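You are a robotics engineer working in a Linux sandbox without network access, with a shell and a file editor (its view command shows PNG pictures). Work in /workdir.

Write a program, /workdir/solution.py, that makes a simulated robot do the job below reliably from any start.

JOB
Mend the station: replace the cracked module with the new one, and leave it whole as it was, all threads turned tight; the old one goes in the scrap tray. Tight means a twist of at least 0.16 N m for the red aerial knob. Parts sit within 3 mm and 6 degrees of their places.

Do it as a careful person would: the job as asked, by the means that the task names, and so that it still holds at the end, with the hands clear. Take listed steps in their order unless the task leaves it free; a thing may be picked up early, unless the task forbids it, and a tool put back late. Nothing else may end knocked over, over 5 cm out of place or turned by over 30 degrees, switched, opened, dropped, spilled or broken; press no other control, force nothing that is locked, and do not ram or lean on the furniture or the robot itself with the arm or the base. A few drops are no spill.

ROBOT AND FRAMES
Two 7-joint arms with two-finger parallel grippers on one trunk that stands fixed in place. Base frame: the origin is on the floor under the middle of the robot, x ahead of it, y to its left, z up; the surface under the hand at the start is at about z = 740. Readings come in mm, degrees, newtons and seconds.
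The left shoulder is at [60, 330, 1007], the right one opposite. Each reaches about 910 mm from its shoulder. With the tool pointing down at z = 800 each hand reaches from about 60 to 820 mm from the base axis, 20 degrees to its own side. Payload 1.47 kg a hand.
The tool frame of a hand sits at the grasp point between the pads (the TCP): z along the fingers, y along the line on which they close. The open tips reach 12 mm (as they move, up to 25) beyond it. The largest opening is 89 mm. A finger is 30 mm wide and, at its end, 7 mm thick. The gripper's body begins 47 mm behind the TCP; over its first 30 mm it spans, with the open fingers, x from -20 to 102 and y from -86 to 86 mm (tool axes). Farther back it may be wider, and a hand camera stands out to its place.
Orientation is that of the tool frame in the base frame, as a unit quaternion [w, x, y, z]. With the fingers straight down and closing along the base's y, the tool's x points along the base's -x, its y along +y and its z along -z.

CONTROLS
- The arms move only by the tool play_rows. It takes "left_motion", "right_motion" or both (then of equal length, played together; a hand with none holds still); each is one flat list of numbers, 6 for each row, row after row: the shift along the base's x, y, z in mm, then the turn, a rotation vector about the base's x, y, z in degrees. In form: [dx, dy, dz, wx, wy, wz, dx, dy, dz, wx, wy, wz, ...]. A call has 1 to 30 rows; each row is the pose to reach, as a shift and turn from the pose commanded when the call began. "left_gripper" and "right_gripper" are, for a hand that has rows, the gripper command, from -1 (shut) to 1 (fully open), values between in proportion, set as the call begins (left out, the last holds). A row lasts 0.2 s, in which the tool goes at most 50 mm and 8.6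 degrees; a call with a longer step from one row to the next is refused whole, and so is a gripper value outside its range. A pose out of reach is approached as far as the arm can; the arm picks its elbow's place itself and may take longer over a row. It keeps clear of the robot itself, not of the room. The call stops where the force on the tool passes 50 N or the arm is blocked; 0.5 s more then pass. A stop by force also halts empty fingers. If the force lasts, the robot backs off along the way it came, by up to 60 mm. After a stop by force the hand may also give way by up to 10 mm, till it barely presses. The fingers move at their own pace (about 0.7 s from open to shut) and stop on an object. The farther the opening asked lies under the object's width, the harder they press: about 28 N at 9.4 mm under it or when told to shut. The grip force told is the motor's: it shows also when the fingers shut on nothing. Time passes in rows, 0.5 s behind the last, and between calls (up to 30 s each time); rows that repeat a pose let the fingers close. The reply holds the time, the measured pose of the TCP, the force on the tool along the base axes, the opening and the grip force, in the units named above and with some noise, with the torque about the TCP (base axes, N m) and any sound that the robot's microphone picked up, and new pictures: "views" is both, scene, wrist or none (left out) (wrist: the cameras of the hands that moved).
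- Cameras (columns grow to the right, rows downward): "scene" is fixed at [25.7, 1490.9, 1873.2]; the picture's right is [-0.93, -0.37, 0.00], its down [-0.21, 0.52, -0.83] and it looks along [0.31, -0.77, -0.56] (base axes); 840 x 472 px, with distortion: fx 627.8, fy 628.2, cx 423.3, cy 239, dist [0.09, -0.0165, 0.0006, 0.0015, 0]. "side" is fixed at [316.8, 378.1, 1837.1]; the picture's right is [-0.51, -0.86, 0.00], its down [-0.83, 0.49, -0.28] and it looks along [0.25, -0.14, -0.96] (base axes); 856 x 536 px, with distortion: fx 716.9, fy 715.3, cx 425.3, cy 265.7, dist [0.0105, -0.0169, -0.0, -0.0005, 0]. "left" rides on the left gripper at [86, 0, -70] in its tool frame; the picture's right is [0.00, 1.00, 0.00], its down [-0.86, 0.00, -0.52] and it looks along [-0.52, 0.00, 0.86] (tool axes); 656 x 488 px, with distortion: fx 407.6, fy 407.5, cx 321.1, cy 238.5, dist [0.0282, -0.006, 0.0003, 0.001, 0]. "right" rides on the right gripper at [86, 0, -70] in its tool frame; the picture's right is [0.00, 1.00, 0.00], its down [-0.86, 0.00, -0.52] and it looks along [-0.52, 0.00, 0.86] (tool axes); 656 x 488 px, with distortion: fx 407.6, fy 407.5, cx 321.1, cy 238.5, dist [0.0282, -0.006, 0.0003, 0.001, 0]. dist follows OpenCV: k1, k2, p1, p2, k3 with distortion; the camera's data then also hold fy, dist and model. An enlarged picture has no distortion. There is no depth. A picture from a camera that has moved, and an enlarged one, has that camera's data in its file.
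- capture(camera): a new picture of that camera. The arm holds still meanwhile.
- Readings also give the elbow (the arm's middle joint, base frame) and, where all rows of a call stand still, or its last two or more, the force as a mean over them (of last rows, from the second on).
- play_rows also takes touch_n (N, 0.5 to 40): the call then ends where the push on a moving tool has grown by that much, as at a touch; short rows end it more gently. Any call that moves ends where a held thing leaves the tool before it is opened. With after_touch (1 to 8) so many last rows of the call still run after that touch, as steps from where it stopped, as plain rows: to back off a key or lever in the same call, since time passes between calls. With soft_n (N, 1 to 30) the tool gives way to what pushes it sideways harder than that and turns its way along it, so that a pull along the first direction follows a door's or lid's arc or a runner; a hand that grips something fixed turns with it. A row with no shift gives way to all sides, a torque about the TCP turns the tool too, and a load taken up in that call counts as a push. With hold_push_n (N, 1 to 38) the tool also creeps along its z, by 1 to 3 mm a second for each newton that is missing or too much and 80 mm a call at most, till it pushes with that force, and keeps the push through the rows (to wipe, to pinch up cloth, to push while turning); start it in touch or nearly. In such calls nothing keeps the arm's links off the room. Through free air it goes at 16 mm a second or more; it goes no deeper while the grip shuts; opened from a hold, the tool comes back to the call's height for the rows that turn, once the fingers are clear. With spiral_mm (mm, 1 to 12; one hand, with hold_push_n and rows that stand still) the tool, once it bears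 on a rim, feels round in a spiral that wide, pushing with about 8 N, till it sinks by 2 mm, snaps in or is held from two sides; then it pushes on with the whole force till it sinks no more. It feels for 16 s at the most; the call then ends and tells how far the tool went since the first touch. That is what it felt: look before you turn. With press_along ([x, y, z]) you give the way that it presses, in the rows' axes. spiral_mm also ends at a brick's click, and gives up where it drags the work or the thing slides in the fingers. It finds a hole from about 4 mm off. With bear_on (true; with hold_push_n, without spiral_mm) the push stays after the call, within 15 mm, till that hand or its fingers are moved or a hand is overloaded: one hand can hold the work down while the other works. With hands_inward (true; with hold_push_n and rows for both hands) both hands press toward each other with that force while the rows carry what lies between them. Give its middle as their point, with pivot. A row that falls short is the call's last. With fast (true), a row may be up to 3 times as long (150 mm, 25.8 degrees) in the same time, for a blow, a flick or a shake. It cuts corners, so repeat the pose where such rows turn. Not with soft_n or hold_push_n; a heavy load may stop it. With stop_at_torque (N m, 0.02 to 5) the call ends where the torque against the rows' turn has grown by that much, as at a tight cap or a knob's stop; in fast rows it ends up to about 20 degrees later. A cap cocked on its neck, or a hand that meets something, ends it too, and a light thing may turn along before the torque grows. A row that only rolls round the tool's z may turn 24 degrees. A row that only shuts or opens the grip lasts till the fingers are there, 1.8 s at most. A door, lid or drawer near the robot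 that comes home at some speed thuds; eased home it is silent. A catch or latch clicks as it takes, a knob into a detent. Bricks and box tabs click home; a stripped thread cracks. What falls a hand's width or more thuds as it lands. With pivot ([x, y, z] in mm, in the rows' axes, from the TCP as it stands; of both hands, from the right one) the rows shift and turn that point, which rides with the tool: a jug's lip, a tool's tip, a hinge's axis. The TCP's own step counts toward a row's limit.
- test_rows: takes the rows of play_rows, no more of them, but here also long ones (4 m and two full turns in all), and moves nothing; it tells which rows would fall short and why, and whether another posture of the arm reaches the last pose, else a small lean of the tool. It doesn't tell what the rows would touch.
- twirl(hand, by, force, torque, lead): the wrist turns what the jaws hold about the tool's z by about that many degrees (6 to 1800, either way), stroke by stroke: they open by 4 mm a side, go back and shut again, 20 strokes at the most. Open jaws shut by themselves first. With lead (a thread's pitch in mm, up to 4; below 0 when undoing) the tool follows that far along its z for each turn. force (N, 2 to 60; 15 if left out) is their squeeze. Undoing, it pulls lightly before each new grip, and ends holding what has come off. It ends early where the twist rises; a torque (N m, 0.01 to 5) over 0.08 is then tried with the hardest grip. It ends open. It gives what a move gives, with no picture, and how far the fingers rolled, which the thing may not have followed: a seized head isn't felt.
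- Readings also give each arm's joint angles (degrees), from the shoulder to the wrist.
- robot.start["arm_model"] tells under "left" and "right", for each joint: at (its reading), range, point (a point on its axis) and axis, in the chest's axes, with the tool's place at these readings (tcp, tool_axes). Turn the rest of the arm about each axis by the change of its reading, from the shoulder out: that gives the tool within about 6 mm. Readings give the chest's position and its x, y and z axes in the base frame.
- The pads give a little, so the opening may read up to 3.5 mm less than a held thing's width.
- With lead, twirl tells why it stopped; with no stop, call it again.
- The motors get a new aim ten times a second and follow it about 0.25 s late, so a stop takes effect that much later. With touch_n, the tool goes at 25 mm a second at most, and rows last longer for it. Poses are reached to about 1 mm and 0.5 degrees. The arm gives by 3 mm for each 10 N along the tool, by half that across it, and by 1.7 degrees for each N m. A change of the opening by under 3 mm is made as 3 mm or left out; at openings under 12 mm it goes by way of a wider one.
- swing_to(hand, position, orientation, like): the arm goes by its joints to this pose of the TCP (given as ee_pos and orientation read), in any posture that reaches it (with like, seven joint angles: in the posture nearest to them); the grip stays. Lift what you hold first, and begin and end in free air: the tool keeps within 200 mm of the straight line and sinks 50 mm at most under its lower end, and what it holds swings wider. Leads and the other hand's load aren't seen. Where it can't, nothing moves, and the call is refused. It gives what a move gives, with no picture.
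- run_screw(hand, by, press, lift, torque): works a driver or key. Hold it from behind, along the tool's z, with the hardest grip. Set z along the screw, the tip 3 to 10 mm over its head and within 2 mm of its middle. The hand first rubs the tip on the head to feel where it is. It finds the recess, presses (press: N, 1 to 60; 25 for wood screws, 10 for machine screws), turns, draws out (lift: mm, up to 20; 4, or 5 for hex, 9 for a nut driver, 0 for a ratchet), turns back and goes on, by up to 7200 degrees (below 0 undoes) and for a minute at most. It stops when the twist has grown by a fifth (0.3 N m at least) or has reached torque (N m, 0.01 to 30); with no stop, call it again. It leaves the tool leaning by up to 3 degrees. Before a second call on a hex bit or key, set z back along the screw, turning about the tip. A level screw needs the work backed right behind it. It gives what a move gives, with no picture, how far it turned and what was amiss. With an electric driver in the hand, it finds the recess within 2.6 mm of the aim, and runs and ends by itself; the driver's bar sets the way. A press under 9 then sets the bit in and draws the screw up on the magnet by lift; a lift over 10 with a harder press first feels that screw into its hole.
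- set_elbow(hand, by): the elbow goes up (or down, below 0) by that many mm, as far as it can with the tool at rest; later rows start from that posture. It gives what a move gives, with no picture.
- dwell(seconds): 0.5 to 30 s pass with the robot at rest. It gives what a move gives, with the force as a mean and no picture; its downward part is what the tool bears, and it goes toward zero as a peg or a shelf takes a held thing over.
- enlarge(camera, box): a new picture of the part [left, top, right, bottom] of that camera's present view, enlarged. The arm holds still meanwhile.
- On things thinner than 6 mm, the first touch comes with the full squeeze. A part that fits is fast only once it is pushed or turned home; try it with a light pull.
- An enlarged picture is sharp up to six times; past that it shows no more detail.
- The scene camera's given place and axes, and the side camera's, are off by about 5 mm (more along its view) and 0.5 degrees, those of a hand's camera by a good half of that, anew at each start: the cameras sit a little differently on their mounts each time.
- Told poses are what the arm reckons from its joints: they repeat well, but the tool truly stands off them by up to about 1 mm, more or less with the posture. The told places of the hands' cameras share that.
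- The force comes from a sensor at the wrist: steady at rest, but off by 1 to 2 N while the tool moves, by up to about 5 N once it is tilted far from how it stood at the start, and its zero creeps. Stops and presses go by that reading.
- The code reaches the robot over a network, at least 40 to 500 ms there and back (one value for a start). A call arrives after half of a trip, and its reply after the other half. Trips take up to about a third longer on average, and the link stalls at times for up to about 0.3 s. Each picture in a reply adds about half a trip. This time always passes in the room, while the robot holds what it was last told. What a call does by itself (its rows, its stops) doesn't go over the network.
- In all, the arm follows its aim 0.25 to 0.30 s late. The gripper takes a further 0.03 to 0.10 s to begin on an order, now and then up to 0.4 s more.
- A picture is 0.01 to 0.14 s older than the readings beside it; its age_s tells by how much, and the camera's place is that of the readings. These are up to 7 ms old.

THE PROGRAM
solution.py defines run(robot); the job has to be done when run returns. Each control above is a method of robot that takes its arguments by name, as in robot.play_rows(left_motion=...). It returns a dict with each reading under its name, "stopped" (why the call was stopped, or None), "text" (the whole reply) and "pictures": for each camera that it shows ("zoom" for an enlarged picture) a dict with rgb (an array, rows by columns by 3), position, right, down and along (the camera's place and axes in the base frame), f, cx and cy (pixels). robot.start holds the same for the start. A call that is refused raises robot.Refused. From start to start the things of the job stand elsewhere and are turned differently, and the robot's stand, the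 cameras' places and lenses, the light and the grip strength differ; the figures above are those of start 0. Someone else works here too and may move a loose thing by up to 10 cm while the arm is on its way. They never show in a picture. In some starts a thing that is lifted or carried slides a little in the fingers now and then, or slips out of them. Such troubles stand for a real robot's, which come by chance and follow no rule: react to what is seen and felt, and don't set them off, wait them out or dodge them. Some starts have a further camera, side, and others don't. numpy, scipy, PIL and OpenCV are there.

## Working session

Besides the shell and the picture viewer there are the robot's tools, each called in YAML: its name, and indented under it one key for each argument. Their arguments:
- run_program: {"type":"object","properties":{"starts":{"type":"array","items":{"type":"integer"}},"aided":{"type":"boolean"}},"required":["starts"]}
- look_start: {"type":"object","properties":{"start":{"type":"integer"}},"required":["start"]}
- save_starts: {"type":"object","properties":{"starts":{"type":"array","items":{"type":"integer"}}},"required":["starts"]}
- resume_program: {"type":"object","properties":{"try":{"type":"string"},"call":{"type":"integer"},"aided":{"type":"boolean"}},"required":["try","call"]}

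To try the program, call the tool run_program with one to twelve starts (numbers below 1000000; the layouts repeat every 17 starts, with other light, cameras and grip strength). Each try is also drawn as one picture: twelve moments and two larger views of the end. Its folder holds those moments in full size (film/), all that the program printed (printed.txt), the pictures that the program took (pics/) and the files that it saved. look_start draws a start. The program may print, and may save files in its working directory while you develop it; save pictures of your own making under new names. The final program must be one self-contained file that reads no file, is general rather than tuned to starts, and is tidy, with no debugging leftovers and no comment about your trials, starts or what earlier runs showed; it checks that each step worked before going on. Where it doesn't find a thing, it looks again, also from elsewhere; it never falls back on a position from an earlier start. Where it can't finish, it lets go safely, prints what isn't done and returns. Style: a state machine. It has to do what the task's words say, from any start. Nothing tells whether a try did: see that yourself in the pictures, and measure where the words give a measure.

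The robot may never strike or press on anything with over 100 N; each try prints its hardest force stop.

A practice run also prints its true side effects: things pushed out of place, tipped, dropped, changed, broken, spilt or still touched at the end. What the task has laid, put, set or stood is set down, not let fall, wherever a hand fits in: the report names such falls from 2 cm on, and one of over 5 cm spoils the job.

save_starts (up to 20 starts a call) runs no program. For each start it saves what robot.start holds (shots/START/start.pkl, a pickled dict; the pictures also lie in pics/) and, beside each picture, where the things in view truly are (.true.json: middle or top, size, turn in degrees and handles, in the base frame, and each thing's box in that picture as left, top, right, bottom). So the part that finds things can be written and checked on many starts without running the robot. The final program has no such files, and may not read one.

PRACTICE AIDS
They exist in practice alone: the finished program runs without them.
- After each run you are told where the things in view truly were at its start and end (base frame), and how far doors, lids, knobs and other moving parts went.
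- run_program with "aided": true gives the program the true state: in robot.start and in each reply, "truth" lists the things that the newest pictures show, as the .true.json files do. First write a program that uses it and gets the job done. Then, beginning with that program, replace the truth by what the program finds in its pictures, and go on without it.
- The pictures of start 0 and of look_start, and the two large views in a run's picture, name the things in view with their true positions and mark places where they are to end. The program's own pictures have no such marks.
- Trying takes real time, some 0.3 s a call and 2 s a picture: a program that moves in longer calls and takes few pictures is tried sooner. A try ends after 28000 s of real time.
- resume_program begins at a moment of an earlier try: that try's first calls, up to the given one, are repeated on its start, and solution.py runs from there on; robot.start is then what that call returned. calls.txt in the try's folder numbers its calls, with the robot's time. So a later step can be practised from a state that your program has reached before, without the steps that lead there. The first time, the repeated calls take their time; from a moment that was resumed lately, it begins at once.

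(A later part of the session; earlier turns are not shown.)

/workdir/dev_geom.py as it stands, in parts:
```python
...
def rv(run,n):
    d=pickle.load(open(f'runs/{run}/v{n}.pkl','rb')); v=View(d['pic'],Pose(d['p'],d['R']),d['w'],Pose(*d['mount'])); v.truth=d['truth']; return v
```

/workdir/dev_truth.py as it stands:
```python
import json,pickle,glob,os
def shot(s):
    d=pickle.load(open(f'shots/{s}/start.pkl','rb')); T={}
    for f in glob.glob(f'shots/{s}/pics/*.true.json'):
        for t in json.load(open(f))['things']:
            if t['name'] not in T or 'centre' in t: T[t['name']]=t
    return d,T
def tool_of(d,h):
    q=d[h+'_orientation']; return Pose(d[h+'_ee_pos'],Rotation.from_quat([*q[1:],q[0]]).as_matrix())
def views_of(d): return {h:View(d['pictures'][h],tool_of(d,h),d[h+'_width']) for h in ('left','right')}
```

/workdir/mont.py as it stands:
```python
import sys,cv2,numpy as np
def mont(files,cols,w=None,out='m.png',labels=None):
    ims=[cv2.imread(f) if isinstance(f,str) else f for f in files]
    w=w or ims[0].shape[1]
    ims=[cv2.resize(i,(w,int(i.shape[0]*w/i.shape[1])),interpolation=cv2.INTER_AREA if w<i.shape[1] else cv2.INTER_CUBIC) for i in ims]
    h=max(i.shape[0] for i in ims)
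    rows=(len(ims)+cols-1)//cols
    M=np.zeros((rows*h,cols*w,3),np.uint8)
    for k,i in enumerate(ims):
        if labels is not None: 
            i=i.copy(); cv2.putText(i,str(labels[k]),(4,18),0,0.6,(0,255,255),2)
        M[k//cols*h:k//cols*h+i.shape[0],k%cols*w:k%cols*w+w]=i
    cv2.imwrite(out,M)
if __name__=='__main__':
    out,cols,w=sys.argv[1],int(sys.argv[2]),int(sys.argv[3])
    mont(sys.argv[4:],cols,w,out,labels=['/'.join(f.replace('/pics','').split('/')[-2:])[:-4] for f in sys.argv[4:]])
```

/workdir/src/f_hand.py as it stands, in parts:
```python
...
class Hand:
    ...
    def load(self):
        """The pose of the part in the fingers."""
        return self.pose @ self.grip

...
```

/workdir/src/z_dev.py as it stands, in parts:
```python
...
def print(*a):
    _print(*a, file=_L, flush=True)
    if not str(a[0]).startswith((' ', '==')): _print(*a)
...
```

```bash
cd /workdir && sed -n 340,680p src/h_job.py; cat src/z_dev.py; cat build.sh
```

```text
        for aims, next_state in plans:
            grasp = best_grasp(self.table, hand, part, grasps_of(part, part.pitch), self.here(part), *aims)
            if grasp:
                return self.pick_up(grasp, next_state)
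        raise Setback(f"the {part.name} is out of reach")

    def fetch_for_tray(self):
        for hand in (self.left, self.right):
            grasp = best_grasp(self.table, hand, CRACKED, grasps_of(CRACKED, 0), self.here(CRACKED), self.in_tray())
            if grasp and not self.table.has_fallen(CRACKED):
                self.use(hand)
                return self.pick_up(grasp, self.scrap)
        return self.fetch_to_move

    def fetch_for_rod(self):
        part = self.part
        grasp = best_grasp(self.table, self.left, part, grasps_of(part, part.pitch), self.here(part), self.on_rod(part))
        if not grasp or self.table.has_fallen(part):
            return self.fetch_to_move
        self.use(self.left)
        return self.pick_up(grasp, self.thread_on)

    def fetch_to_move(self):
        """Take a part up from above, to set it down where it can be taken as it is needed."""
        table, part = self.table, self.part
        pose, fallen = table.pose(part), table.has_fallen(part)
        grasps = tipping_grasps(part, pose, table.ground(pose.p)) if fallen else grasps_of(part, 0)
        for hand in (self.left, self.right):
            grasp = best_grasp(table, hand, part, grasps, self.here(part))
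            if grasp:
                self.use(hand)
                return self.pick_up(grasp, self.stand_up if fallen else self.park)
        if RING not in table.stack or apart(pose.p, table.stand.p) > 220:
            raise Setback(f"no hand can get at the {part.name}")
        self.stray, self.part = part, table.top
        return self.take_off

    def pick_up(self, grasp, next_state):
        if not self.reach_for(self.part, grasp):
            return self.choose
        self.take(self.part)
        return next_state

    # Setting things down

    def handy(self, part, spot):
        """Whether a part parked here could be taken on to where it has to go."""
        there = Aim(spot, HOVER, [0], ())
        if part is CRACKED:
            return any(best_grasp(self.table, hand, part, grasps_of(part, 0), there, self.in_tray())
                       for hand in (self.left, self.right))
        return best_grasp(self.table, self.left, part, grasps_of(part, part.pitch), there, self.on_rod(part)) is not None

    def parking_place(self):
        hand, table, part = self.hand, self.table, self.hand.part
        near = table.loose[TRAY].p if part is CRACKED else table.stand.p
        along = table.floor.board.yaw
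        yaws = [hand.load.yaw, along, along + 90] if part is ARRAY else [hand.load.yaw]
        for spot in table.free_spots(part, yaws, near, hand.shoulder):
            aim = Aim(spot, HOVER, any_turn(180 if part is ARRAY else 0), ())
            ease, goal = best_placing(table, hand, part, hand.grip.inverse(), aim)
            if ease >= 10 and self.handy(part, goal):
                return goal
        raise Setback(f"there is no room to put the {part.name} down")

    def lower(self, goal, leeway):
        """Stand the part on what lies within leeway of the goal's height, and let go."""
        hand, part = self.hand, self.hand.part
        tool = goal @ hand.grip.inverse()
        hand.move(hand.within_reach(tool.raised(leeway + 30)))
        touched = hand.feel(tool.raised(-leeway), force=3)
        if hand.load.p[2] > goal.p[2] + 4:
            touched = hand.feel(tool.raised(-leeway), force=3)
        if not touched or hand.load.p[2] > goal.p[2] + leeway:
            self.table.floor.bar(goal.p, 30)
            raise Setback(f"the {part.name} has not come to stand where it should")
        self.table.loose[part] = Pose(hand.load.p, about_z(hand.load.yaw)).at_height(goal.p[2])
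        hand.let_go()
        hand.move(hand.within_reach(hand.aim.raised(HOVER)))

    def park(self):
        hand, part, goal = self.hand, self.hand.part, self.parking_place()
        hand.travel((goal @ hand.grip.inverse()).raised(HOVER))
        if self.check_grip(hand.look()):
            self.lower(goal, 11)
        else:
            self.unsure.add(part)
            self.lower(goal, 22)
        return self.choose

    def stand_up(self):
        """Tip the hand back till the part that has lain on its side is upright enough to stand."""
        hand = self.hand
        hand.grip = grasp_at(TIPPED_HOLD, 0, TIPPED_PITCH).inverse()
        goal = self.parking_place()
        hand.travel((goal @ hand.grip.inverse()).raised(HOVER))
        self.unsure.add(hand.part)
        self.lower(goal, 15)
        return self.choose

    def scrap(self):
        hand, table = self.hand, self.table
        for _ in range(3):
            ease, goal = best_placing(table, hand, CRACKED, hand.grip.inverse(), self.in_tray())
            if ease < 0:
                return self.park
            hand.travel((goal @ hand.grip.inverse()).raised(HOVER + 30))
            view = hand.look()
            if not self.check_grip(view):
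                return self.park
            tray = self.recognise(view, TRAY, table.loose[TRAY])
            if not tray:
                break
            moved, table.loose[TRAY] = apart(tray.p, table.loose[TRAY].p), tray
            if moved < 12:
                self.lower(Pose(self.in_tray().pose.p, goal.R), 11)
                self.scrapped = True
                return self.choose
        self.unsure.add(TRAY)
        return self.park

    def thread_on(self):
        """Put the part in the hand on the rod, and lower it to its seat."""
        hand, table, part = self.left, self.table, self.part
        end, leeway = (THREAD_END - 3.5, 4) if part is KNOB else (part.seat, 3)
        for _ in range(3):
            aim = self.on_rod(part)
            if part is KNOB:
                swing = heading_of(hand.over(aim.pose.p, ROLL_LIMIT - 10)) - heading_of(hand.pose)
                aim = aim._replace(pose=aim.pose.turned(hand.load.yaw + swing), turns=[0])
            ease, goal = best_placing(table, hand, part, hand.grip.inverse(), aim)
            if ease < -3:
                return self.park
            hand.travel(goal.at_height(table.tip_z + 25) @ hand.grip.inverse())
            view = hand.look()
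            if not self.check_grip(view):
                return self.park
            self.check_station(view)
            tool = Pose(table.stand.p, goal.R) @ hand.grip.inverse()
            if part is KNOB and np.hypot(*tool.R[:2, 2]) > 0.07:
                return self.park
            hand.move(tool.raised(ROD_TIP + CLEAR))
            blocked = not hand.slide(tool.p[2] + end - 7)
            if blocked and abs(hand.load.p[2] - table.stand.p[2] - end) < leeway:
                break
            self.draw_off()
        else:
            self.unsure.add(STAND)
            return self.park
        if part is KNOB:
            return self.start_thread
        table.stack[part] = Pose(part.seat * UP, about_z(hand.load.yaw))
        hand.let_go()
        return self.check_seat

    def check_seat(self):
        """See how the part has come to sit on the rod."""
        hand, table, part = self.left, self.table, self.part
        hand.move(hand.within_reach(hand.aim.at_height(table.tip_z + 45)))
        hand.set_opening(WIDE)
        view = hand.look()
        self.check_station(view)
        fit = self.fit_seated(view, part, table.stand, height=8, yaw=15)
        if fit.quality >= FAIR_FIT:
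            table.stack[part] = Pose((fit.pose.p[2] - table.stand.p[2]) * UP, fit.pose.R)
            if table.sits_right(part):
                table.stack[part].p[2] = part.seat
        return self.choose

    # The knob.  The stand is loose, so the hand presses it down while it turns.

    def at_knob(self):
        """The pose of the hand round the knob, at its present heading."""
        return Pose((self.table.pose(KNOB) @ grasp_at(KNOB.hold, 0, 0)).p, hand_axes(heading_of(self.left.aim)))

    def reach_for_knob(self, winding):
        hand = self.use(self.left)
        place = self.table.pose(KNOB)
        self.reach_for(KNOB, grasp_at(KNOB.hold, heading_of(hand.over(place.p, winding)) - place.yaw, 0))

    def grip_knob(self, winding):
        """Open, turn the hand back to this winding, and take a new grip."""
        hand = self.left
        hand.spin(self.at_knob(), winding - hand.roll, opening=KNOB.width + 12)
        hand.unloaded = hand.force
        hand.squeeze(KNOB)

    def turn_knob(self, angle, press=LIGHT, **options):
        """Turn the knob in the fingers, following its thread; True if it has come tight."""
        hand, stack = self.left, self.table.stack
        start, roll, height = self.at_knob(), hand.roll, stack[KNOB].p[2]
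        rise = np.clip(height + PITCH * angle / 360, KNOB.seat, THREAD_END) - height
        stopped = hand.spin(start.raised(-press), angle, rise, **options)
        turned = hand.roll - roll + wrap(heading_of(hand.pose) - heading_of(start) - hand.roll + roll)
        stack[KNOB] = Pose(np.clip(height + PITCH * turned / 360, KNOB.seat, THREAD_END) * UP)
        return stopped

    def thread_holds(self):
        """Pull lightly at the knob in the fingers; if the thread holds it, ease off again."""
        hand = self.left
        start = hand.aim.at_height(hand.pose.p[2])
        for height in np.arange(0.0, 5.0, 0.8):
            hand.send([start.raised(height)] * 3)
            if hand.push[2] < -1.8:
                hand.move(start)
                return True
        return False

    def unscrew(self):
        hand, stack = self.left, self.table.stack
        self.tight = False
        self.reach_for_knob(-ROLL_LIMIT + 10)
        for _ in range(16):
            self.grip_knob(-ROLL_LIMIT)
            if stack[KNOB].p[2] < KNOB.seat + 1:
                self.turn_knob(STROKE / 4, HEAVY, step=8)
                self.turn_knob(STROKE * 3 / 4)
            else:
                self.turn_knob(STROKE)
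            if stack[KNOB].p[2] >= THREAD_END and not self.thread_holds():
                break
        else:
            raise Setback("the knob does not come off")
        del stack[KNOB]
        self.unsure.add(STAND)
        hand.part, hand.grip = KNOB, grasp_at(KNOB.hold, 0, 0).inverse()
        self.draw_off()
        return self.park

    def start_thread(self):
        """Turn the knob, pressed lightly on the rod's tip, until the thread has caught it."""
        hand, stack = self.left, self.table.stack
        for _ in range(3):
            hand.spin(hand.aim.raised(-LIGHT), -STROKE, -PITCH * STROKE / 360)
            if self.thread_holds():
                stack[KNOB] = Pose((THREAD_END - PITCH * STROKE / 360) * UP)
                hand.let_go()
                return self.turn_home
            hand.spin(hand.aim, STROKE)
            hand.slide(hand.aim.p[2] - 12)
        raise Setback("the knob's thread does not catch")

    def screw_on(self):
        self.reach_for_knob(ROLL_LIMIT - 10)
        return self.turn_home

    def turn_home(self):
        for _ in range(13):
            self.grip_knob(ROLL_LIMIT)
            nearly = self.table.stack[KNOB].p[2] < KNOB.seat + 2.5
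            if self.turn_knob(-STROKE, step=12 if nearly else 23, stop_at_torque=0.08):
                return self.tighten
        raise Setback("the knob does not come home")

    def tighten(self):
        """Turn on slowly until the twist is well over what is asked."""
        hand = self.left
        for twist, step in TWISTS:
            self.grip_knob(max(hand.roll, 0))
            self.tight = self.turn_knob(-26 * step, HEAVY, step=step, stop_at_torque=twist)
            if self.tight:
                print(f"The knob is turned to {twist} N m")
                hand.let_go()
                self.unsure.add(STAND)
                return self.choose
        return self.turn_home

    # Ending

    def inspect(self):
        """See that the knob is down on the stack and that the cracked module is in the tray."""
        hand, table = self.use(self.left), self.table
        table.stack[KNOB] = Pose(KNOB.seat * UP)
        fit = self.fit_seated(hand.look_at(table.stand.p, 245), KNOB, table.stand, height=10)
        height = fit.pose.p[2] - table.stand.p[2]
        if fit.quality >= GOOD_FIT and height > KNOB.seat + 2.5:
            table.stack[KNOB] = Pose(height * UP)
            print("The knob has jammed above its seat")
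            self.setbacks += 1
            return self.unscrew
        view = self.look_down_on(table.loose[TRAY].p)
        for part in (TRAY, CRACKED):
            pose = self.recognise(view, part, table.loose[part])
            if not pose:
                self.unsure |= {TRAY, CRACKED}
                raise Setback(f"the {part.name} is not where it was")
            table.loose[part] = pose
        self.scrapped = table.in_the_tray(CRACKED)
        return self.retire if self.scrapped else self.choose

    def retire(self):
        self.hand.withdraw()
        print("The station is mended")
        return None

    def recover(self):
        """Get the hand free after a setback, and put in doubt what may have changed."""
        hand, table = self.hand, self.table
        if hand.holding:
            if table.on_the_rod(hand.load):
                self.draw_off()
            return self.park
        lost = hand.part
        if lost:
            table.loose[lost] = Pose(hand.load.p, about_z(hand.load.yaw)).at_height(table.ground(hand.load.p))
            hand.part = hand.grip = None
        if self.part in table.stack:
            self.unsure.add(STAND)
        elif self.part:
            self.unsure.add(self.part)
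        if hand.opening < 50:
            hand.set_opening(min(hand.opening + 30, 55))
        hand.rise()
        return self.search_rod if lost and apart(table.loose[lost].p, table.stand.p) < 30 else self.choose

    def give_up(self):
        """Set down what is held, draw back, and tell what is left undone."""
        hand, table = self.hand, self.table
        undone = [f"the {part.name} is not in its place" for part in MENDED[1:] if part not in table.stack]
        undone += ["the parts on the stand do not all sit right"] * (not table.home_yaw or not table.is_sound())
        undone += ["the cracked module is not in the tray"] * (not self.scrapped)
        undone += ["the knob is not turned tight"] * (not self.tight)
        print("Not done: " + "; ".join(undone or ["the last check of the result"]))
        if hand.holding:
            hand.slide(hand.pose.p[2] + TABLE_Z - 10 - hand.load.p[2])
        hand.let_go()
        hand.withdraw()
        return None


def run(robot):
    Job(robot).run()


# ======== dev only
import pickle as _pk, time as _time, traceback as _tb
np.set_printoptions(precision=2, suppress=True, linewidth=220)
_S = dict(n=0, truth={}, t=0, job=None)
_print = print; _L = open('log.txt', 'w')
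def print(*a):
    _print(*a, file=_L, flush=True)
    if not str(a[0]).startswith((' ', '==')): _print(*a)
_as = Hand.swing
def _as2(self, g, j):
    try: _as(self, g, j)
    except self.robot.Refused: print('  swing refused'); raise
    finally: r = _S['reply']; print(f"  #{_S['calls']} swing {self.side[0]} @{self.pose.p.astype(int)} m{self.miss(g):.1f} J{[int(a) for a in r[self.side + '_joint angles']]} w{self.opening}", r['stopped'] or '', [l for l in r['text'].split('\n') if l.startswith(('sound', 'heard'))] or '')
Hand.swing = _as2
_note = Hand.note
def _note2(self, reply):
    _note(self, reply); _S['t'] = reply['t']; _tr(reply)
def _tr(reply):
    for t in reply.get('truth', []) if isinstance(reply.get('truth'), list) else []:
        if 'centre' in t: _S['truth'][t['name']] = t
Hand.note = _note2
_send = Hand.send
def _send2(self, poses, opening=None, **o):
    try:
        return _send(self, poses, opening, **o)
    finally:
        r = _S['reply']; e = [l[60:190] if 'out of reach' in l else l[:110] for l in r['text'].split('\n') if not l.startswith(('left_', 'right_', 'chest', 't:', 'left joints', 'right joints', 'stopped', 'truth'))]
        f = lambda v: ' '.join(f'{x:.1f}' for x in v); st = r['stopped'] or ''
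        print(f"  #{_S['calls']} {self.side[0]}{len(poses)} {' '.join(f'{k[:5]}{v}' for k, v in o.items())} @{f(self.pose.p)} e {f(self.pose.p - poses[-1].p)} h{wrap(heading_of(self.pose)):.0f} J{[int(a) for a in r[self.side + '_joint angles']]} s{self.slack(self.pose):.0f} w{self.opening} P {f(self.push)} T{self.twist} {'TOUCH' if 'changed by as much' in st else st[:110]} {e or ''}")
Hand.send = _send2
_vi = Hand.view_in
def _vi2(self, reply):
    _tr(reply); v = _vi(self, reply); _S['n'] += 1; v.n = _S['n']
    _pk.dump(dict(pic=reply['pictures'][self.side], p=self.pose.p, R=self.pose.R, w=self.opening, mount=(self.mount.p, self.mount.R), truth=dict(_S['truth'])), open(f"v{v.n}.pkl", 'wb'))
    ch = []
    for k, t in _S['truth'].items():
        now = np.r_[t['centre'], t['yaw'], t.get('tilt') or 0]; old = _S.setdefault('old', {}).get(k)
        if old is None or np.abs(now - old).max() > 1.5:
            _S['old'][k] = now
            if old is not None: ch.append(f"{k.split()[-2][:5]} {k.split()[-1][:5]} {now.astype(int).tolist()}")
    print(f"  view {v.n} (call {_S['calls']}) {'; '.join(ch)}")
    return v
Hand.view_in = _vi2
_fn = fit_near
_TN = {'stand': 'station stand', 'aerial knob': 'red aerial knob'}
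def fit_near(view, body, guess, doubt, others=(), axes=np.eye(3)):
    f = _fn(view, body, guess, doubt, others, axes); part = body[0][0]
    t = _S['truth'].get(_TN.get(part.name, part.name)); err = ''; F = lambda v: ' '.join(f'{x:.1f}' for x in v)
    if t:
        c = f.pose.outer((92.5 if part is STAND else 13.25 if part is RING else part.height / 2) * UP)
        err = f"| T {F(c - t['centre'])} y{wrap(f.pose.yaw - t['yaw'], part.period or 360):.1f} l{t.get('tilt')}"
    print(f"    fit v{view.n} {part.name.split()[0]}{len(body)} q{f.quality:.2f} p{paint_share(view, body, f.pose)[0]:.1f} @{F(f.pose.p)} y{f.pose.yaw:.1f} l{f.pose.lean:.1f} mv {F((f.pose.p - guess.p) @ axes)} r {F(turn_vector(f.pose.R @ guess.R.T) @ axes)} {err}")
    return f
_cal = calibrate
def calibrate(s, body, mount):
    m, p = _cal(s, body, mount); print('  CAL', m.p, turn_vector(m.R), p.p); return m, p
for _n in ('survey choose find_part measure_station take_off fetch_for_tray fetch_for_rod fetch_to_move park scrap thread_on check_seat unscrew start_thread screw_on turn_home tighten inspect recover give_up retire search_rod stand_up').split():
    if hasattr(Job, _n):
        def _w(f):
            def g(self):
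                if f.__name__ != 'choose': print(f"== {f.__name__} {self.part.name if self.part else ''} t={_S['t']:.0f} call {_S['calls']}")
                return f(self)
            g.__name__ = f.__name__; return g
        setattr(Job, _n, _w(getattr(Job, _n)))
class _R:
    def __init__(s, r): s.r = r; s.start = r.start; s.Refused = r.Refused; _S['calls'] = 0
    def __getattr__(s, k):
        def f(**a):
            r = getattr(s.r, k)(**a); _S['calls'] += 1; _S['reply'] = r; return r
        return f
def run(robot):
    t = _time.time()
    try: Job(_R(robot)).run()
    except SystemExit: print('ABORT')
    except Exception: print(_tb.format_exc())
    print('END robot time', _S['t'], 'real', _time.time() - t, 'calls', _S['calls'])
#!/bin/sh
# build.sh [dev]
cat src/[a-y]_*.py > solution.py
[ "$1" = dev ] && cat src/z_dev.py >> solution.py
python3 -m py_compile solution.py && wc -l solution.py
```

```bash
cd /workdir && cat dev_geom.py | head -60; cat x_common.py; cat /tmp/sub.py; ls runs | tail -30; for s in 5 7 18 24; do echo "--- $s"; sed 's/  */ /g' runs/029_start$s/log.txt | grep -B9 -m1 Setback | cut -c1-150; done
```

```text
import glob as _g
for _f in sorted(_g.glob('src/[a-e]_*.py')): exec(open(_f).read())
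np.set_printoptions(precision=2,suppress=True,linewidth=200)
exec(open('dev_truth.py').read())
from mont import mont
import time
def load(f,mount=None):
    d=pickle.load(open(glob.glob('runs/%s_*/%s.pkl'%tuple(f.split('/')))[0],'rb')); return View(d['pic'],Pose(d['p'],d['R']),d['w'],mount)
def draw(view,pts,scale=1,im=None):
    im=cv2.resize(view.rgb[:,:,::-1].copy(),None,fx=scale,fy=scale,interpolation=cv2.INTER_CUBIC) if im is None else im
    for u in view.project(pts): cv2.circle(im,tuple(np.rint(((u+.5)*scale-.5)*8).astype(int)),6,(0,255,0),-1,cv2.LINE_AA,3)
    return im
def rv(run,n):
    d=pickle.load(open(f'runs/{run}/v{n}.pkl','rb')); v=View(d['pic'],Pose(d['p'],d['R']),d['w'],Pose(*d['mount'])); v.truth=d['truth']; return v
for _f in ('a_head','b_shapes','c_parts','d_vision','e_fitting','f_hand'): print(open(f'src/{_f}.py').read())
print('''
np.set_printoptions(precision=2,suppress=True,linewidth=200)
def truth(robot,names=('station stand','habitat ring','solar array','red aerial knob')):
    r=robot.capture(camera='scene');T={t['name']:t for t in r['truth'] if 'centre' in t}
    return ' | '.join(f"{n.split()[-1]} {T[n]['centre']} y{T[n]['yaw']} l{T[n].get('tilt')}" for n in names if n in T)
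''')
def sub(f,*pairs):
    s=open(f).read()
    for a,b in pairs:
        if isinstance(a,tuple): a=s[s.index(a[0]):s.index(a[1],s.index(a[0]))]
        assert s.count(a)==1,(f,a[:60],s.count(a))
        s=s.replace(a,b)
    open(f,'w').write(s)
025_start0
025_start1
025_start2
025_start3
026_start3
027_start3
028_start1
028_start10
028_start11
028_start12
028_start13
028_start14
028_start15
028_start16
028_start2
028_start3
028_start7
028_start9
029_start17
029_start18
029_start19
029_start20
029_start21
029_start22
029_start24
029_start4
029_start5
029_start6
029_start7
029_start8
--- 5
 fit v37 solar1 q0.77 p0.6 @409.6 415.3 740.5 y88.4 l0.6 mv -0.5 0.4 0.5 r 0.2 0.5 0.0 | T 0.7 -0.8 0.5 y0.4 l0
 fit v37 solar1 q0.77 p0.6 @409.6 415.4 740.7 y88.3 l0.7 mv -0.5 0.5 0.7 r 0.2 0.7 0.0 | T 0.7 -0.7 0.7 y0.3 l0
 fit v37 solar1 q0.77 p0.6 @409.6 415.4 740.7 y88.4 l0.7 mv 0.0 0.0 0.0 r -0.0 -0.0 0.0 | T 0.7 -0.7 0.7 y0.4 l0
 #231 l1 @409.6 414.7 802.9 e -0.3 -0.6 0.2 h-107 J[-14, -2, 1, 150, 0, 32, 60] s360 w49.9 P -0.4 0.1 0.3 T0.01 
 #232 l8 touch3 @410.3 415.3 767.9 e 0.4 0.0 0.2 h-107 J[-14, 4, 1, 151, 0, 25, 60] s362 w49.9 P -0.1 0.3 -0.1 T0.0 
 view 38 (call 233) 
 fit v38 solar1 q0.77 p0.2 @409.7 415.3 740.9 y88.4 l0.6 mv 0.1 -0.1 0.9 r -0.1 0.6 0.1 | T 0.8 -0.7 0.9 y0.4 l0
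 fit v38 solar1 q0.78 p0.2 @409.8 415.3 741.0 y88.4 l0.6 mv 0.2 -0.0 0.3 r -0.4 -0.1 0.1 | T 0.8 -0.6 1.0 y0.4 l0
 fit v38 solar1 q0.78 p0.2 @409.8 415.3 741.0 y88.4 l0.6 mv 0.0 0.0 0.0 r -0.0 -0.0 0.0 | T 0.9 -0.6 1.0 y0.4 l0
Setback in fetch_for_rod: the solar array is not where it was
--- 7
 fit v46 aerial1 q0.61 p1.0 @635.9 326.5 749.0 y-51.7 l0.5 mv -0.1 -0.5 1.0 r -0.5 0.1 -0.0 | T 0.9 2.6 1.5 y150.3 l0
 fit v46 aerial1 q0.60 p1.0 @636.0 326.4 749.1 y-51.7 l1.2 mv -0.0 -0.5 -1.4 r 0.3 -0.1 -0.0 | T 1.0 2.8 1.6 y150.3 l0
 fit v46 aerial1 q0.61 p1.0 @635.7 326.2 748.6 y-51.7 l0.3 mv 0.6 2.2 0.6 r -0.2 0.1 -0.0 | T 0.8 2.3 1.1 y150.3 l0
 fit v46 aerial1 q0.61 p1.0 @635.9 326.4 749.2 y-51.7 l1.6 mv 0.8 2.3 4.2 r -1.6 0.3 -0.0 | T 1.0 2.8 1.7 y150.3 l0
 fit v46 aerial1 q0.69 p1.0 @639.1 334.7 764.4 y68.7 l128.6 mv -1.2 -2.5 5.4 r 35.9 -14.1 0.2 | T -0.6 -1.3 -9.9 y-89.3 l0
 fit v46 aerial1 q0.51 p0.2 @610.9 330.3 759.9 y-10.8 l89.0 mv 0.8 1.8 0.9 r -0.2 -1.0 -1.2 | T -8.1 2.6 -3.8 y-168.8 l0
 fit v46 aerial1 q0.46 p0.0 @654.7 307.0 760.3 y-34.1 l90.4 mv 0.3 1.1 1.3 r -0.2 -0.4 -0.3 | T 5.7 -8.3 -3.8 y167.9 l0
== fetch_for_rod aerial knob t=689 call 297
== fetch_to_move aerial knob t=689 call 297
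Setback in fetch_to_move: no hand can get at the aerial knob
--- 18
 #211 l1 @516.2 475.1 817.4 e 0.2 0.3 0.5 h-80 J[-26, 14, 8, 125, -3, 39, 84] s242 w56.2 P -0.2 0.1 -0.1 T-0.01 
 #212 l9 touch3 @516.5 474.9 775.8 e 0.5 0.1 -0.1 h-80 J[-25, 20, 7, 126, -4, 33, 85] s246 w56.2 P -0.2 -0.4 0.6 T0.0 
 view 34 (call 213) crew modul [602, 459, 761, -122, 0]
 fit v34 crew1 q0.31 p0.0 @517.3 475.0 746.2 y0.0 l2.0 mv 1.4 0.2 -1.8 r 0.6 1.9 0.0 | T -84.3 15.9 -1.8 y122.0 l0
 fit v34 crew1 q0.34 p0.0 @518.1 486.3 754.4 y0.1 l12.7 mv 2.2 11.5 5.9 r 12.7 0.7 -0.1 | T -83.7 24.5 6.0 y122.1 l0
 fit v34 crew1 q0.81 p0.0 @602.2 459.7 749.4 y-0.0 l1.1 mv 8.2 -7.0 1.4 r -1.1 0.4 0.0 | T 0.3 0.9 1.4 y122.0 l0
 fit v34 crew1 q0.82 p0.0 @603.1 459.3 748.4 y-0.0 l0.3 mv 9.1 -7.4 3.4 r -0.2 0.3 -0.0 | T 1.2 0.3 0.4 y122.0 l0
 fit v34 crew1 q0.44 p0.6 @597.5 449.3 760.3 y134.0 l85.6 mv 0.3 0.6 -2.7 r 6.6 7.5 -9.4 | T -0.1 2.5 0.3 y-104.0 l0
 fit v34 crew1 q0.37 p0.4 @588.7 464.1 763.6 y179.9 l91.2 mv -0.3 0.4 0.6 r -0.0 1.2 -1.4 | T -0.3 4.8 2.3 y-58.1 l0
Setback in fetch_for_rod: the crew module is not where it was
--- 24
 #165 swing l @[ 564 -41 1055] m262.4 J[53, 27, -6, 72, -32, 80, -87] w44.5 
 #166 swing l @[ 483 -128 1054] m1.3 J[77, 27, -25, 75, -23, 75, -92] w44.5 
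 swing refused
 #166 swing l @[ 483 -128 1054] m131.6 J[77, 27, -25, 75, -23, 75, -92] w44.5 
 #167 swing l @[ 457 -157 1054] m1.2 J[79, 28, -23, 74, -24, 75, -92] w44.5 
 swing refused
 #167 swing l @[ 457 -157 1054] m87.8 J[79, 28, -23, 74, -24, 75, -92] w44.5 
 #168 l2 @440.3 -176.7 1055.0 e 37.0 40.1 0.0 h21 J[80, 29, -22, 72, -24, 76, -92] s62 w44.5 P 1.3 -0.2 -0.5 T0.12 ['w 1 (row 1: the arm would meet th
 #169 l3 @438.4 -178.8 1054.8 e 35.1 38.0 -0.2 h21 J[80, 29, -22, 72, -24, 76, -92] s62 w44.5 P 0.4 -0.5 -0.4 T0.1 ['w 1 (row 1: the arm would meet th
Setback in park: the left arm falls short of its aim
```

```bash
cd /workdir && cat > /tmp/m1.py <<'E'
exec(open('dev_geom.py').read())
ims=[rv('029_start5',38).rgb, rv('029_start7',46).rgb, rv('029_start7',47).rgb, rv('029_start18',34).rgb]
a=np.vstack([np.hstack(ims[:2]),np.hstack(ims[2:])])
cv2.imwrite('/tmp/m1.png',a[:,:,::-1])
E
python3 /tmp/m1.py
```

```text
(no output)
```

View /tmp/m1.png

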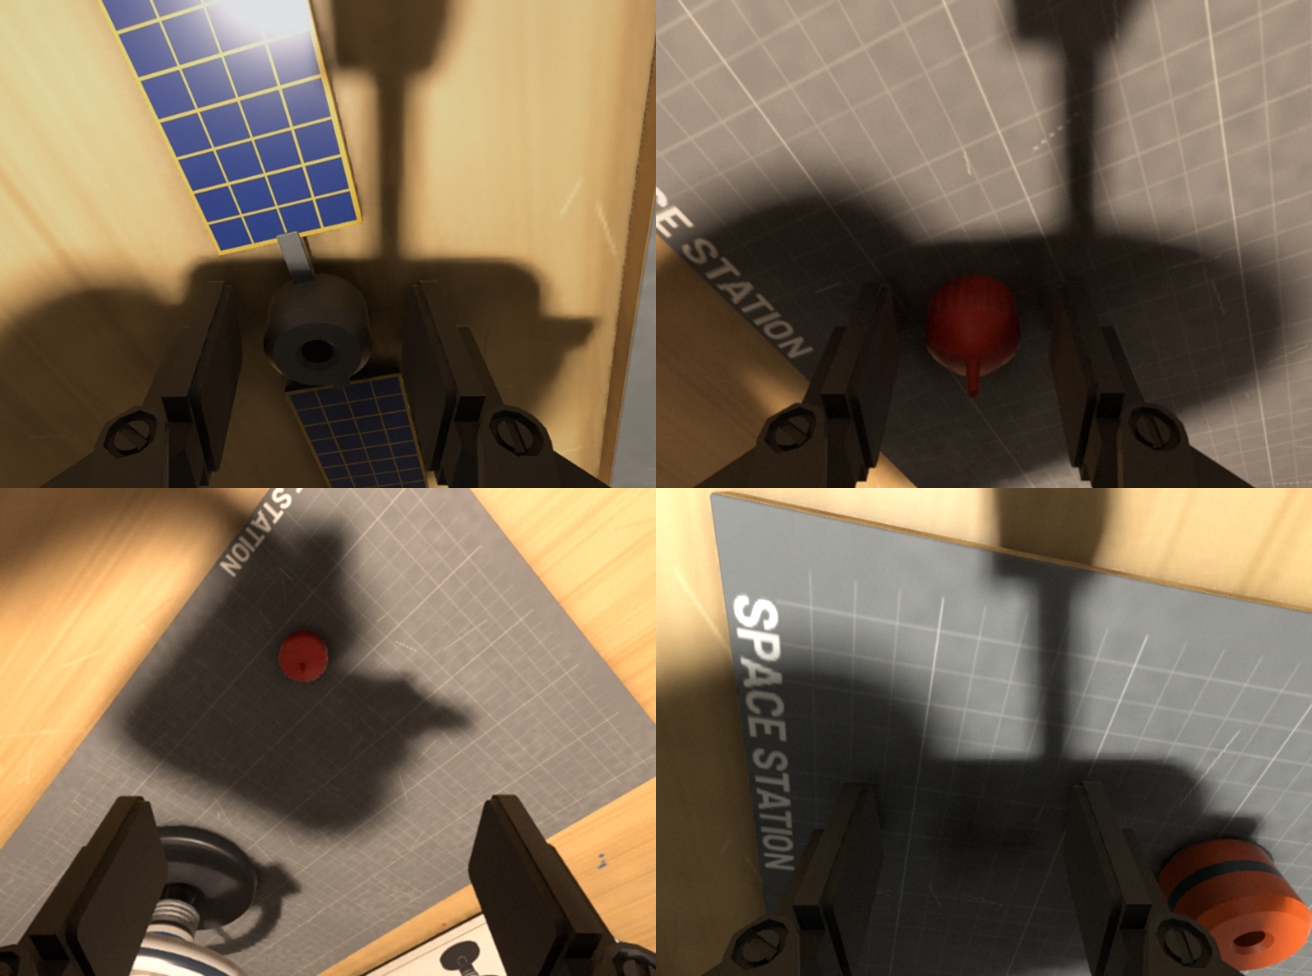

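```bash
cd /workdir && for d in runs/028_* runs/029_*; do echo "$d $(grep -o 'stati stand \[[^]]*\]' $d/log.txt | tr '\n' ' ')"; done; ls runs/029_start4; sed 's/  */ /g' runs/029_start4/log.txt | awk '/== start_thread/,/== inspect/' | grep -v 'fit v' | cut -c1-170 | sed 's/J\[[^]]*\]//' | tail -42
```

```text
runs/028_start1 
runs/028_start10 stati stand [575, 124, 840, -79, 0] 
runs/028_start11 stati stand [611, 129, 840, -122, 0] stati stand [614, 128, 840, -120, 0] 
runs/028_start12 
runs/028_start13 
runs/028_start14 
runs/028_start15 
runs/028_start16 
runs/028_start2 
runs/028_start3 
runs/028_start7 
runs/028_start9 stati stand [710, 208, 840, -56, 0] stati stand [711, 209, 840, -58, 0] 
runs/029_start17 
runs/029_start18 stati stand [562, 233, 840, -132, 0] stati stand [563, 235, 840, -134, 0] 
runs/029_start19 
runs/029_start20 
runs/029_start21 
runs/029_start22 
runs/029_start24 
runs/029_start4 stati stand [593, 98, 840, -78, 0] 
runs/029_start5 
runs/029_start6 
runs/029_start7 
runs/029_start8 
calls.txt
film
film.png
log.txt
pics
printed.txt
solution.py
v1.pkl
v10.pkl
v11.pkl
v12.pkl
v13.pkl
v14.pkl
v15.pkl
v16.pkl
v17.pkl
v18.pkl
v19.pkl
v2.pkl
v20.pkl
v21.pkl
v22.pkl
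v23.pkl
v24.pkl
v25.pkl
v26.pkl
v27.pkl
v28.pkl
v29.pkl
v3.pkl
v30.pkl
v31.pkl
v32.pkl
v33.pkl
v34.pkl
v35.pkl
v36.pkl
v37.pkl
v38.pkl
v39.pkl
v4.pkl
v40.pkl
v41.pkl
v42.pkl
v43.pkl
v44.pkl
v45.pkl
v46.pkl
v47.pkl
v48.pkl
v49.pkl
v5.pkl
v50.pkl
v6.pkl
v7.pkl
v8.pkl
v9.pkl
 #283 l17 stop_0.08 @594.2 98.3 953.2 e 2.3 2.7 2.1 h-8  s109 w27.7 P 2.2 3.7 4.4 T0.01 
 #284 l17 @592.4 95.9 953.2 e 0.5 0.3 -0.4 h-64  s108 w40.2 P 0.2 -0.1 0.1 T-0.01 
 #285 l2 @592.9 96.4 953.6 e 1.0 0.8 -0.0 h-64  s107 w28.1 P 2.4 0.4 0.0 T0.0 
 #286 l17 stop_0.08 @594.7 97.6 952.4 e 2.8 2.0 2.5 h-8  s108 w28.1 P 3.7 1.8 3.7 T-0.01 
 #287 l17 @591.6 95.6 952.0 e -0.3 -0.0 -0.4 h-64  s110 w40.2 P -0.2 -0.4 -0.2 T-0.01 
 #288 l2 @593.3 96.5 952.7 e 1.4 0.9 0.3 h-64  s108 w28.1 P 2.5 0.3 0.7 T0.0 
 #289 l17 stop_0.08 @594.7 97.9 951.8 e 2.8 2.3 3.2 h-8  s109 w28.1 P 2.8 2.2 3.8 T0.01 
 #290 l17 @592.1 96.1 950.9 e 0.2 0.5 -0.2 h-64  s108 w40.2 P 0.0 0.3 0.2 T0.0 
 #291 l2 @593.3 96.9 951.3 e 1.4 1.3 0.2 h-64  s107 w27.7 P 2.6 0.1 0.1 T0.01 
 #292 l29 stop_0.08 @594.5 98.2 949.8 e 2.6 2.6 2.5 h-8  s110 w27.7 P 1.9 1.8 4.0 T0.02 
 #293 l17 @591.8 96.7 949.0 e -0.1 1.1 -0.8 h-64  s110 w39.8 P -0.1 -0.2 -0.3 T0.0 
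 #294 l2 @593.3 97.1 949.6 e 1.4 1.5 -0.2 h-64  s109 w27.3 P 2.5 0.6 0.0 T-0.02 
 #295 l29 stop_0.08 @593.0 97.0 949.4 e 1.1 1.4 2.9 h-100  s109 w27.3 P 0.4 0.6 0.4 T-0.07 stopped in row 7 (left hand): the torque grew by t
== tighten aerial knob t=742 call 295
 #296 l4 @592.0 96.3 949.0 e 0.1 0.7 -0.7 h-100  s109 w39.4 P -0.1 0.2 0.0 T0.01 
 #297 l2 @592.4 95.3 949.5 e 0.5 -0.3 -0.2 h-100  s109 w27.3 P 2.9 -1.1 0.2 T0.03 
 #298 l30 stop_0.27 @591.5 95.8 949.4 e -0.4 0.2 4.1 h-122  s111 w27.3 P 1.2 -0.2 0.4 T-0.17 stopped in row 12 (left hand): the torque grew by
The knob is turned to 0.27 N m
 #299 l2 @591.5 95.8 949.4 e 0.0 0.0 0.0 h-122  s110 w43.3 P 0.0 0.1 0.2 T0.0 
== measure_station aerial knob t=752 call 299
 #300 l3 @591.6 95.6 1054.2 e 0.1 -0.2 -0.8 h-122  s65 w88.9 P 0.0 0.2 0.3 T0.01 
 #301 swing l @[ 592 95 1054] m1.2  w88.9 
 #302 l1 @591.7 95.3 1038.4 e -0.2 -0.3 0.4 h-69  s73 w88.9 P -0.1 -0.1 0.6 T0.01 
 view 44 (call 303) stati stand [593, 98, 840, -78, 0]; engin modul [593, 98, 795, -78, 0]; new modul [593, 98, 826, 105, 0]; habit ring [593, 98, 859, -78, 0]; crew modu
 #304 l1 @591.8 96.0 1055.4 e -0.1 0.4 0.4 h-69  s65 w88.9 P 0.3 0.2 -0.3 T0.01 
 #305 swing l @[ 593 98 1054] m0.3  w88.9 
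 #306 l2 @593.0 98.2 1014.0 e -0.7 -0.4 1.0 h-68  s84 w88.9 P 0.2 0.2 -0.1 T0.01 
 view 45 (call 307) 
 #308 l2 @593.5 98.8 1054.6 e -0.2 0.2 -0.4 h-68  s65 w88.9 P 0.2 -0.2 -0.5 T0.01 
 #309 swing l @[ 593 98 1054] m0.8  w88.9 
 #310 l2 @593.3 98.2 1013.0 e -0.4 -0.4 0.0 h-158  s84 w88.9 P 0.1 -0.1 -0.2 T0.0 
 view 46 (call 311) 
 #312 l2 @593.1 98.5 1054.7 e -0.6 -0.1 -0.3 h-158  s64 w88.9 P 0.0 0.1 -0.2 T-0.01 
 #313 swing l @[ 593 98 1055] m0.4  w88.9 
 #314 l2 @594.0 98.1 1014.0 e 0.3 -0.5 1.0 h112  s83 w88.9 P -0.1 0.1 0.6 T0.0 
 view 47 (call 315) 
 #316 l2 @593.4 98.7 1054.5 e -0.3 0.1 -0.5 h112  s64 w88.9 P 0.0 0.1 -0.8 T0.0 
 #317 swing l @[ 593 98 1055] m0.4  w88.9 
 #318 l2 @593.7 98.4 1013.3 e 0.0 -0.2 0.3 h22  s83 w88.9 P -0.1 0.2 -0.3 T0.0 
 view 48 (call 319) 
 CAL [-1.9 -0.7 -0.32] [ 0.06 -0.13 -0.04] [593.29 98.96 748. ]
== inspect aerial knob t=790 call 319
```

```bash
cd /workdir && cat > standmove.py <<'E'
import sys,glob,pickle,re,numpy as np
for pat in sys.argv[1:]:
  for d in sorted(glob.glob(f'runs/{pat}_*')):
    vs=sorted(glob.glob(d+'/v*.pkl'),key=lambda f:int(re.findall(r'v(\d+)\.pkl',f)[0]))
    T=[pickle.load(open(f,'rb'))['truth'] for f in (vs[2],vs[9],vs[-8],vs[-1])]
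    if 'station stand' not in T[0]: continue
    s=[np.r_[t['station stand']['centre'][:2],t['station stand']['yaw']] for t in T]
    w=lambda a,p:(a+p/2)%p-p/2
    rel=[w(T[-1][n]['yaw']-T[-1]['station stand']['yaw']-T[0][n]['yaw']+T[0]['station stand']['yaw'],p) for n,p in(('habitat ring',90),('solar array',180))]
    print(d[5:],*[np.round(x-s[0],1) for x in s[1:]],np.round(rel,1))
E
python3 standmove.py 028 029; sed 's/  */ /g' runs/029_start4/log.txt | awk '/== thread_on aerial/,/== tighten/' | cut -c1-150 | sed 's/J\[[^]]*\]//' | head -34
```

```text
028_start1 [0. 0. 0.] [0. 0. 0.] [ 0. -1. -1.] [0. 0.]
028_start10 [0. 0. 0.] [ 0. -2.  2.] [ 0. -2.  2.] [ 0. -1.]
028_start11 [0. 0. 0.] [ 4. -3.  5.] [ 5. -3.  5.] [0. 0.]
028_start12 [0. 0. 0.] [ 0. -1.  0.] [ 1.  0. -1.] [0. 1.]
028_start13 [0. 0. 0.] [ 0. -1.  1.] [ 0. -1.  0.] [0. 0.]
028_start14 [0. 0. 0.] [0. 0. 0.] [-1.  0.  0.] [0. 0.]
028_start15 [0. 0. 0.] [ 1. -1.  1.] [ 1. -1.  0.] [ 0. -1.]
028_start16 [0. 0. 0.] [0. 1. 1.] [-1.  0.  0.] [-1. -1.]
028_start2 [0. 0. 0.] [0. 0. 1.] [ 0. -1.  0.] [0. 0.]
028_start3 [0. 0. 0.] [0. 0. 0.] [1. 0. 0.] [-1. -1.]
028_start7 [0. 0. 0.] [1. 0. 1.] [1. 0. 1.] [0. 0.]
028_start9 [0. 0. 0.] [ 1. -2.  4.] [ 2. -1.  2.] [0. 0.]
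029_start17 [0. 0. 0.] [0. 1. 0.] [1. 1. 0.] [0. 0.]
029_start18 [0. 0. 0.] [ 1. -2.  2.] [2. 0. 0.] [0. 0.]
029_start19 [0. 0. 0.] [0. 0. 0.] [0. 0. 0.] [0. 0.]
029_start20 [0. 0. 0.] [0. 0. 0.] [1. 0. 0.] [-1. -1.]
029_start21 [0. 0. 0.] [0. 0. 0.] [ 1.  0. -1.] [0. 0.]
029_start22 [0. 0. 0.] [0. 0. 0.] [1. 1. 0.] [ 0. -1.]
029_start24 [0. 0. 0.] [0. 0. 0.] [0. 0. 0.] [1. 1.]
029_start4 [0. 0. 0.] [0. 0. 0.] [  1.   4. -10.] [0. 0.]
029_start5 [0. 0. 0.] [1. 0. 0.] [1. 0. 0.] [  0. -46.]
029_start6 [0. 0. 0.] [0. 0. 0.] [0. 0. 0.] [-1. -1.]
029_start7 [0. 0. 0.] [0. 0. 1.] [0. 0. 1.] [0. 0.]
029_start8 [0. 0. 0.] [ 1. -1.  0.] [ 1.  1. -1.] [0. 0.]
== thread_on aerial knob t=631 call 258
 #259 l6 @366.6 60.3 1055.3 e 0.6 -0.1 0.3 h-99  s199 w27.7 P -0.1 0.1 -0.3 T-0.01 
 #260 swing l @[ 592 95 1054] m0.6  w27.7 
 #261 l2 @592.4 95.4 984.1 e 0.3 -0.1 0.1 h-64  s81 w27.7 P 0.3 0.0 -0.5 T0.01 
 view 43 (call 262) aeria knob [595, 91, 972, -57, 3]
 fit v43 aerial1 q0.72 p1.0 @594.0 92.3 955.0 y56.0 l6.0 mv -3.9 0.2 2.8 r 0.8 6.0 0.0 | T -0.0 -0.2 -0.6 y113.0 l3
 fit v43 stand6 q0.68 p0.4 @592.3 95.2 748.0 y0.0 l0.0 mv 0.4 -0.4 0.0 r 0.0 0.0 0.0 | T 0.3 1.2 0.5 y68.0 l0
 #263 l1 @588.5 100.9 973.9 e -0.1 -0.4 0.3 h-64  s113 w27.7 P -0.4 0.1 0.1 T-0.01 
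 #264 l6 touch4.0 @588.7 100.6 956.7 e 0.1 -0.7 6.9 h-64  s120 w27.7 P -0.2 0.3 0.6 T-0.01 TOUCH 
 #265 l2 touch4.0 @588.7 100.6 956.7 e 0.0 0.0 6.9 h-64  s120 w27.7 P -0.2 0.3 0.6 T-0.02 TOUCH 
 #266 l2 touch4.0 @588.7 100.6 956.7 e 0.0 0.0 6.9 h-64  s120 w27.7 P -0.1 0.2 0.6 T-0.03 TOUCH 
== start_thread aerial knob t=644 call 266
 #267 l17 @587.0 98.6 956.1 e -1.7 -2.0 3.2 h-9  s121 w27.7 P -3.8 -1.8 5.2 T0.02 
 #268 l3 @587.5 98.8 956.2 e -1.2 -1.8 0.1 h-9  s120 w27.7 P -3.0 -2.0 1.3 T-0.03 
 #269 l3 @587.5 98.8 956.2 e -1.2 -1.8 -0.7 h-9  s120 w27.7 P -3.4 -1.8 1.5 T-0.02 
 #270 l3 @586.7 98.5 956.0 e -2.0 -2.1 -1.7 h-9  s120 w27.7 P -2.6 -2.0 -0.2 T-0.02 
 #271 l3 @586.5 98.5 956.0 e -2.2 -2.1 -2.5 h-9  s120 w27.7 P -2.2 -2.9 -1.8 T-0.04 
 #272 l3 @586.4 98.3 956.1 e -2.3 -2.3 -3.2 h-9  s120 w27.7 P -1.7 -3.1 -3.1 T-0.03 
 #273 l1 @586.5 98.4 956.1 e -2.2 -2.2 0.0 h-9  s120 w27.7 P -3.3 -2.1 1.1 T-0.03 
 #274 l2 @588.3 101.3 956.1 e -0.4 0.7 0.0 h-9  s121 w43.7 P -0.4 0.0 0.1 T0.0 
== turn_home aerial knob t=658 call 274
 #275 l17 @592.6 96.3 957.2 e 0.7 0.7 -0.2 h-63  s107 w39.8 P -0.3 0.2 0.2 T0.0 
 #276 l2 @590.6 94.9 957.5 e -1.3 -0.7 0.1 h-64  s107 w27.3 P -2.8 -0.2 1.4 T-0.02 
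 #277 l17 stop_0.08 @591.9 97.6 956.1 e -0.0 2.0 2.4 h-8  s108 w27.3 P -2.1 2.7 4.3 T0.02 
 #278 l17 @592.3 96.9 956.4 e 0.4 1.3 0.2 h-63  s108 w39.8 P -0.1 -0.1 0.1 T-0.01 
 #279 l2 @591.2 96.0 956.2 e -0.7 0.4 0.0 h-64  s108 w27.7 P -2.6 -0.3 0.3 T0.0 
 #280 l17 stop_0.08 @593.1 98.7 954.9 e 1.2 3.1 2.5 h-8  s108 w27.7 P -0.9 3.3 4.3 T0.01 
 #281 l17 @591.8 96.5 954.0 e -0.1 0.9 -0.9 h-63  s109 w39.8 P 0.1 0.1 -0.2 T-0.01 
 #282 l2 @592.1 96.6 954.4 e 0.2 1.0 -0.5 h-63  s109 w28.1 P 1.4 0.1 0.3 T0.0 
 #283 l17 stop_0.08 @594.2 98.3 953.2 e 2.3 2.7 2.1 h-8  s109 w27.7 P 2.2 3.7 4.4 T0.01 
 #284 l17 @592.4 95.9 953.2 e 0.5 0.3 -0.4 h-64  s108 w40.2 P 0.2 -0.1 0.1 T-0.01 
 #285 l2 @592.9 96.4 953.6 e 1.0 0.8 -0.0 h-64  s107 w28.1 P 2.4 0.4 0.0 T0.0 
 #286 l17 stop_0.08 @594.7 97.6 952.4 e 2.8 2.0 2.5 h-8  s108 w28.1 P 3.7 1.8 3.7 T-0.01 
 #287 l17 @591.6 95.6 952.0 e -0.3 -0.0 -0.4 h-64  s110 w40.2 P -0.2 -0.4 -0.2 T-0.01 
```

```bash
cd /workdir && diff runs/029_start4/solution.py solution.py; ls runs/029_start4/film; cat runs/029_start4/printed.txt | cut -c1-300 | head -20; sed 's/  */ /g' runs/028_start11/log.txt | grep -n 'stati stand \[\|^==' | cut -c1-100
```

```text
00_0s.png
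01_33s.png
02_83s.png
03_128s.png
04_169s.png
05_212s.png
06_266s.png
07_349s.png
08_435s.png
09_547s.png
10_676s.png
11_845s.png
The knob is turned to 0.27 N m
The station is mended
END robot time 845.2 real 1450.955670118332 calls 330
1:== survey t=0 call 0
6:== measure_station t=13 call 2
44:== find_part scrap tray t=49 call 22
50:== find_part new module t=62 call 26
59:== unscrew aerial knob t=68 call 30
100:== park aerial knob t=184 call 69
104: view 11 (call 73) stati stand [611, 129, 840, -122, 0]; engin modul [611, 129, 795, -122, 0]; h
110:== measure_station aerial knob t=198 call 77
148:== take_off solar array t=234 call 97
158:== park solar array t=255 call 105
168:== take_off crew module t=271 call 113
178:== park crew module t=288 call 121
188:== take_off habitat ring t=304 call 129
198:== park habitat ring t=325 call 137
208:== take_off cracked module t=340 call 145
219:== scrap cracked module t=361 call 154
230:== fetch_for_rod new module t=375 call 162
240:== thread_on new module t=391 call 170
253:== check_seat new module t=413 call 180
259:== fetch_for_rod habitat ring t=417 call 183
269:== thread_on habitat ring t=433 call 191
281:== check_seat habitat ring t=451 call 200
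287:== fetch_for_rod crew module t=454 call 203
297:== thread_on crew module t=473 call 211
309:== check_seat crew module t=492 call 220
315:== fetch_for_rod solar array t=495 call 223
324:== fetch_for_rod solar array t=503 call 227
335:== thread_on solar array t=522 call 235
349:== check_seat solar array t=541 call 245
355:== fetch_for_rod aerial knob t=544 call 248
362:== fetch_for_rod aerial knob t=551 call 252
369:== fetch_for_rod aerial knob t=559 call 256
380:== thread_on aerial knob t=576 call 264
392:== start_thread aerial knob t=592 call 272
400:== turn_home aerial knob t=604 call 279
422:== tighten aerial knob t=685 call 300
428:== measure_station aerial knob t=696 call 304
466:== unscrew aerial knob t=731 call 324
507:== park aerial knob t=845 call 363
511: view 48 (call 367) stati stand [614, 128, 840, -120, 0]; engin modul [614, 128, 795, -120, 0]; 
517:== measure_station aerial knob t=859 call 371
555:== fetch_for_rod aerial knob t=893 call 391
562:== fetch_for_rod aerial knob t=910 call 395
572:== thread_on aerial knob t=926 call 403
583:== start_thread aerial knob t=941 call 411
590:== turn_home aerial knob t=952 call 417
612:== tighten aerial knob t=1036 call 438
618:== measure_station aerial knob t=1046 call 442
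656:== inspect aerial knob t=1080 call 462
669:== retire aerial knob t=1098 call 470
```

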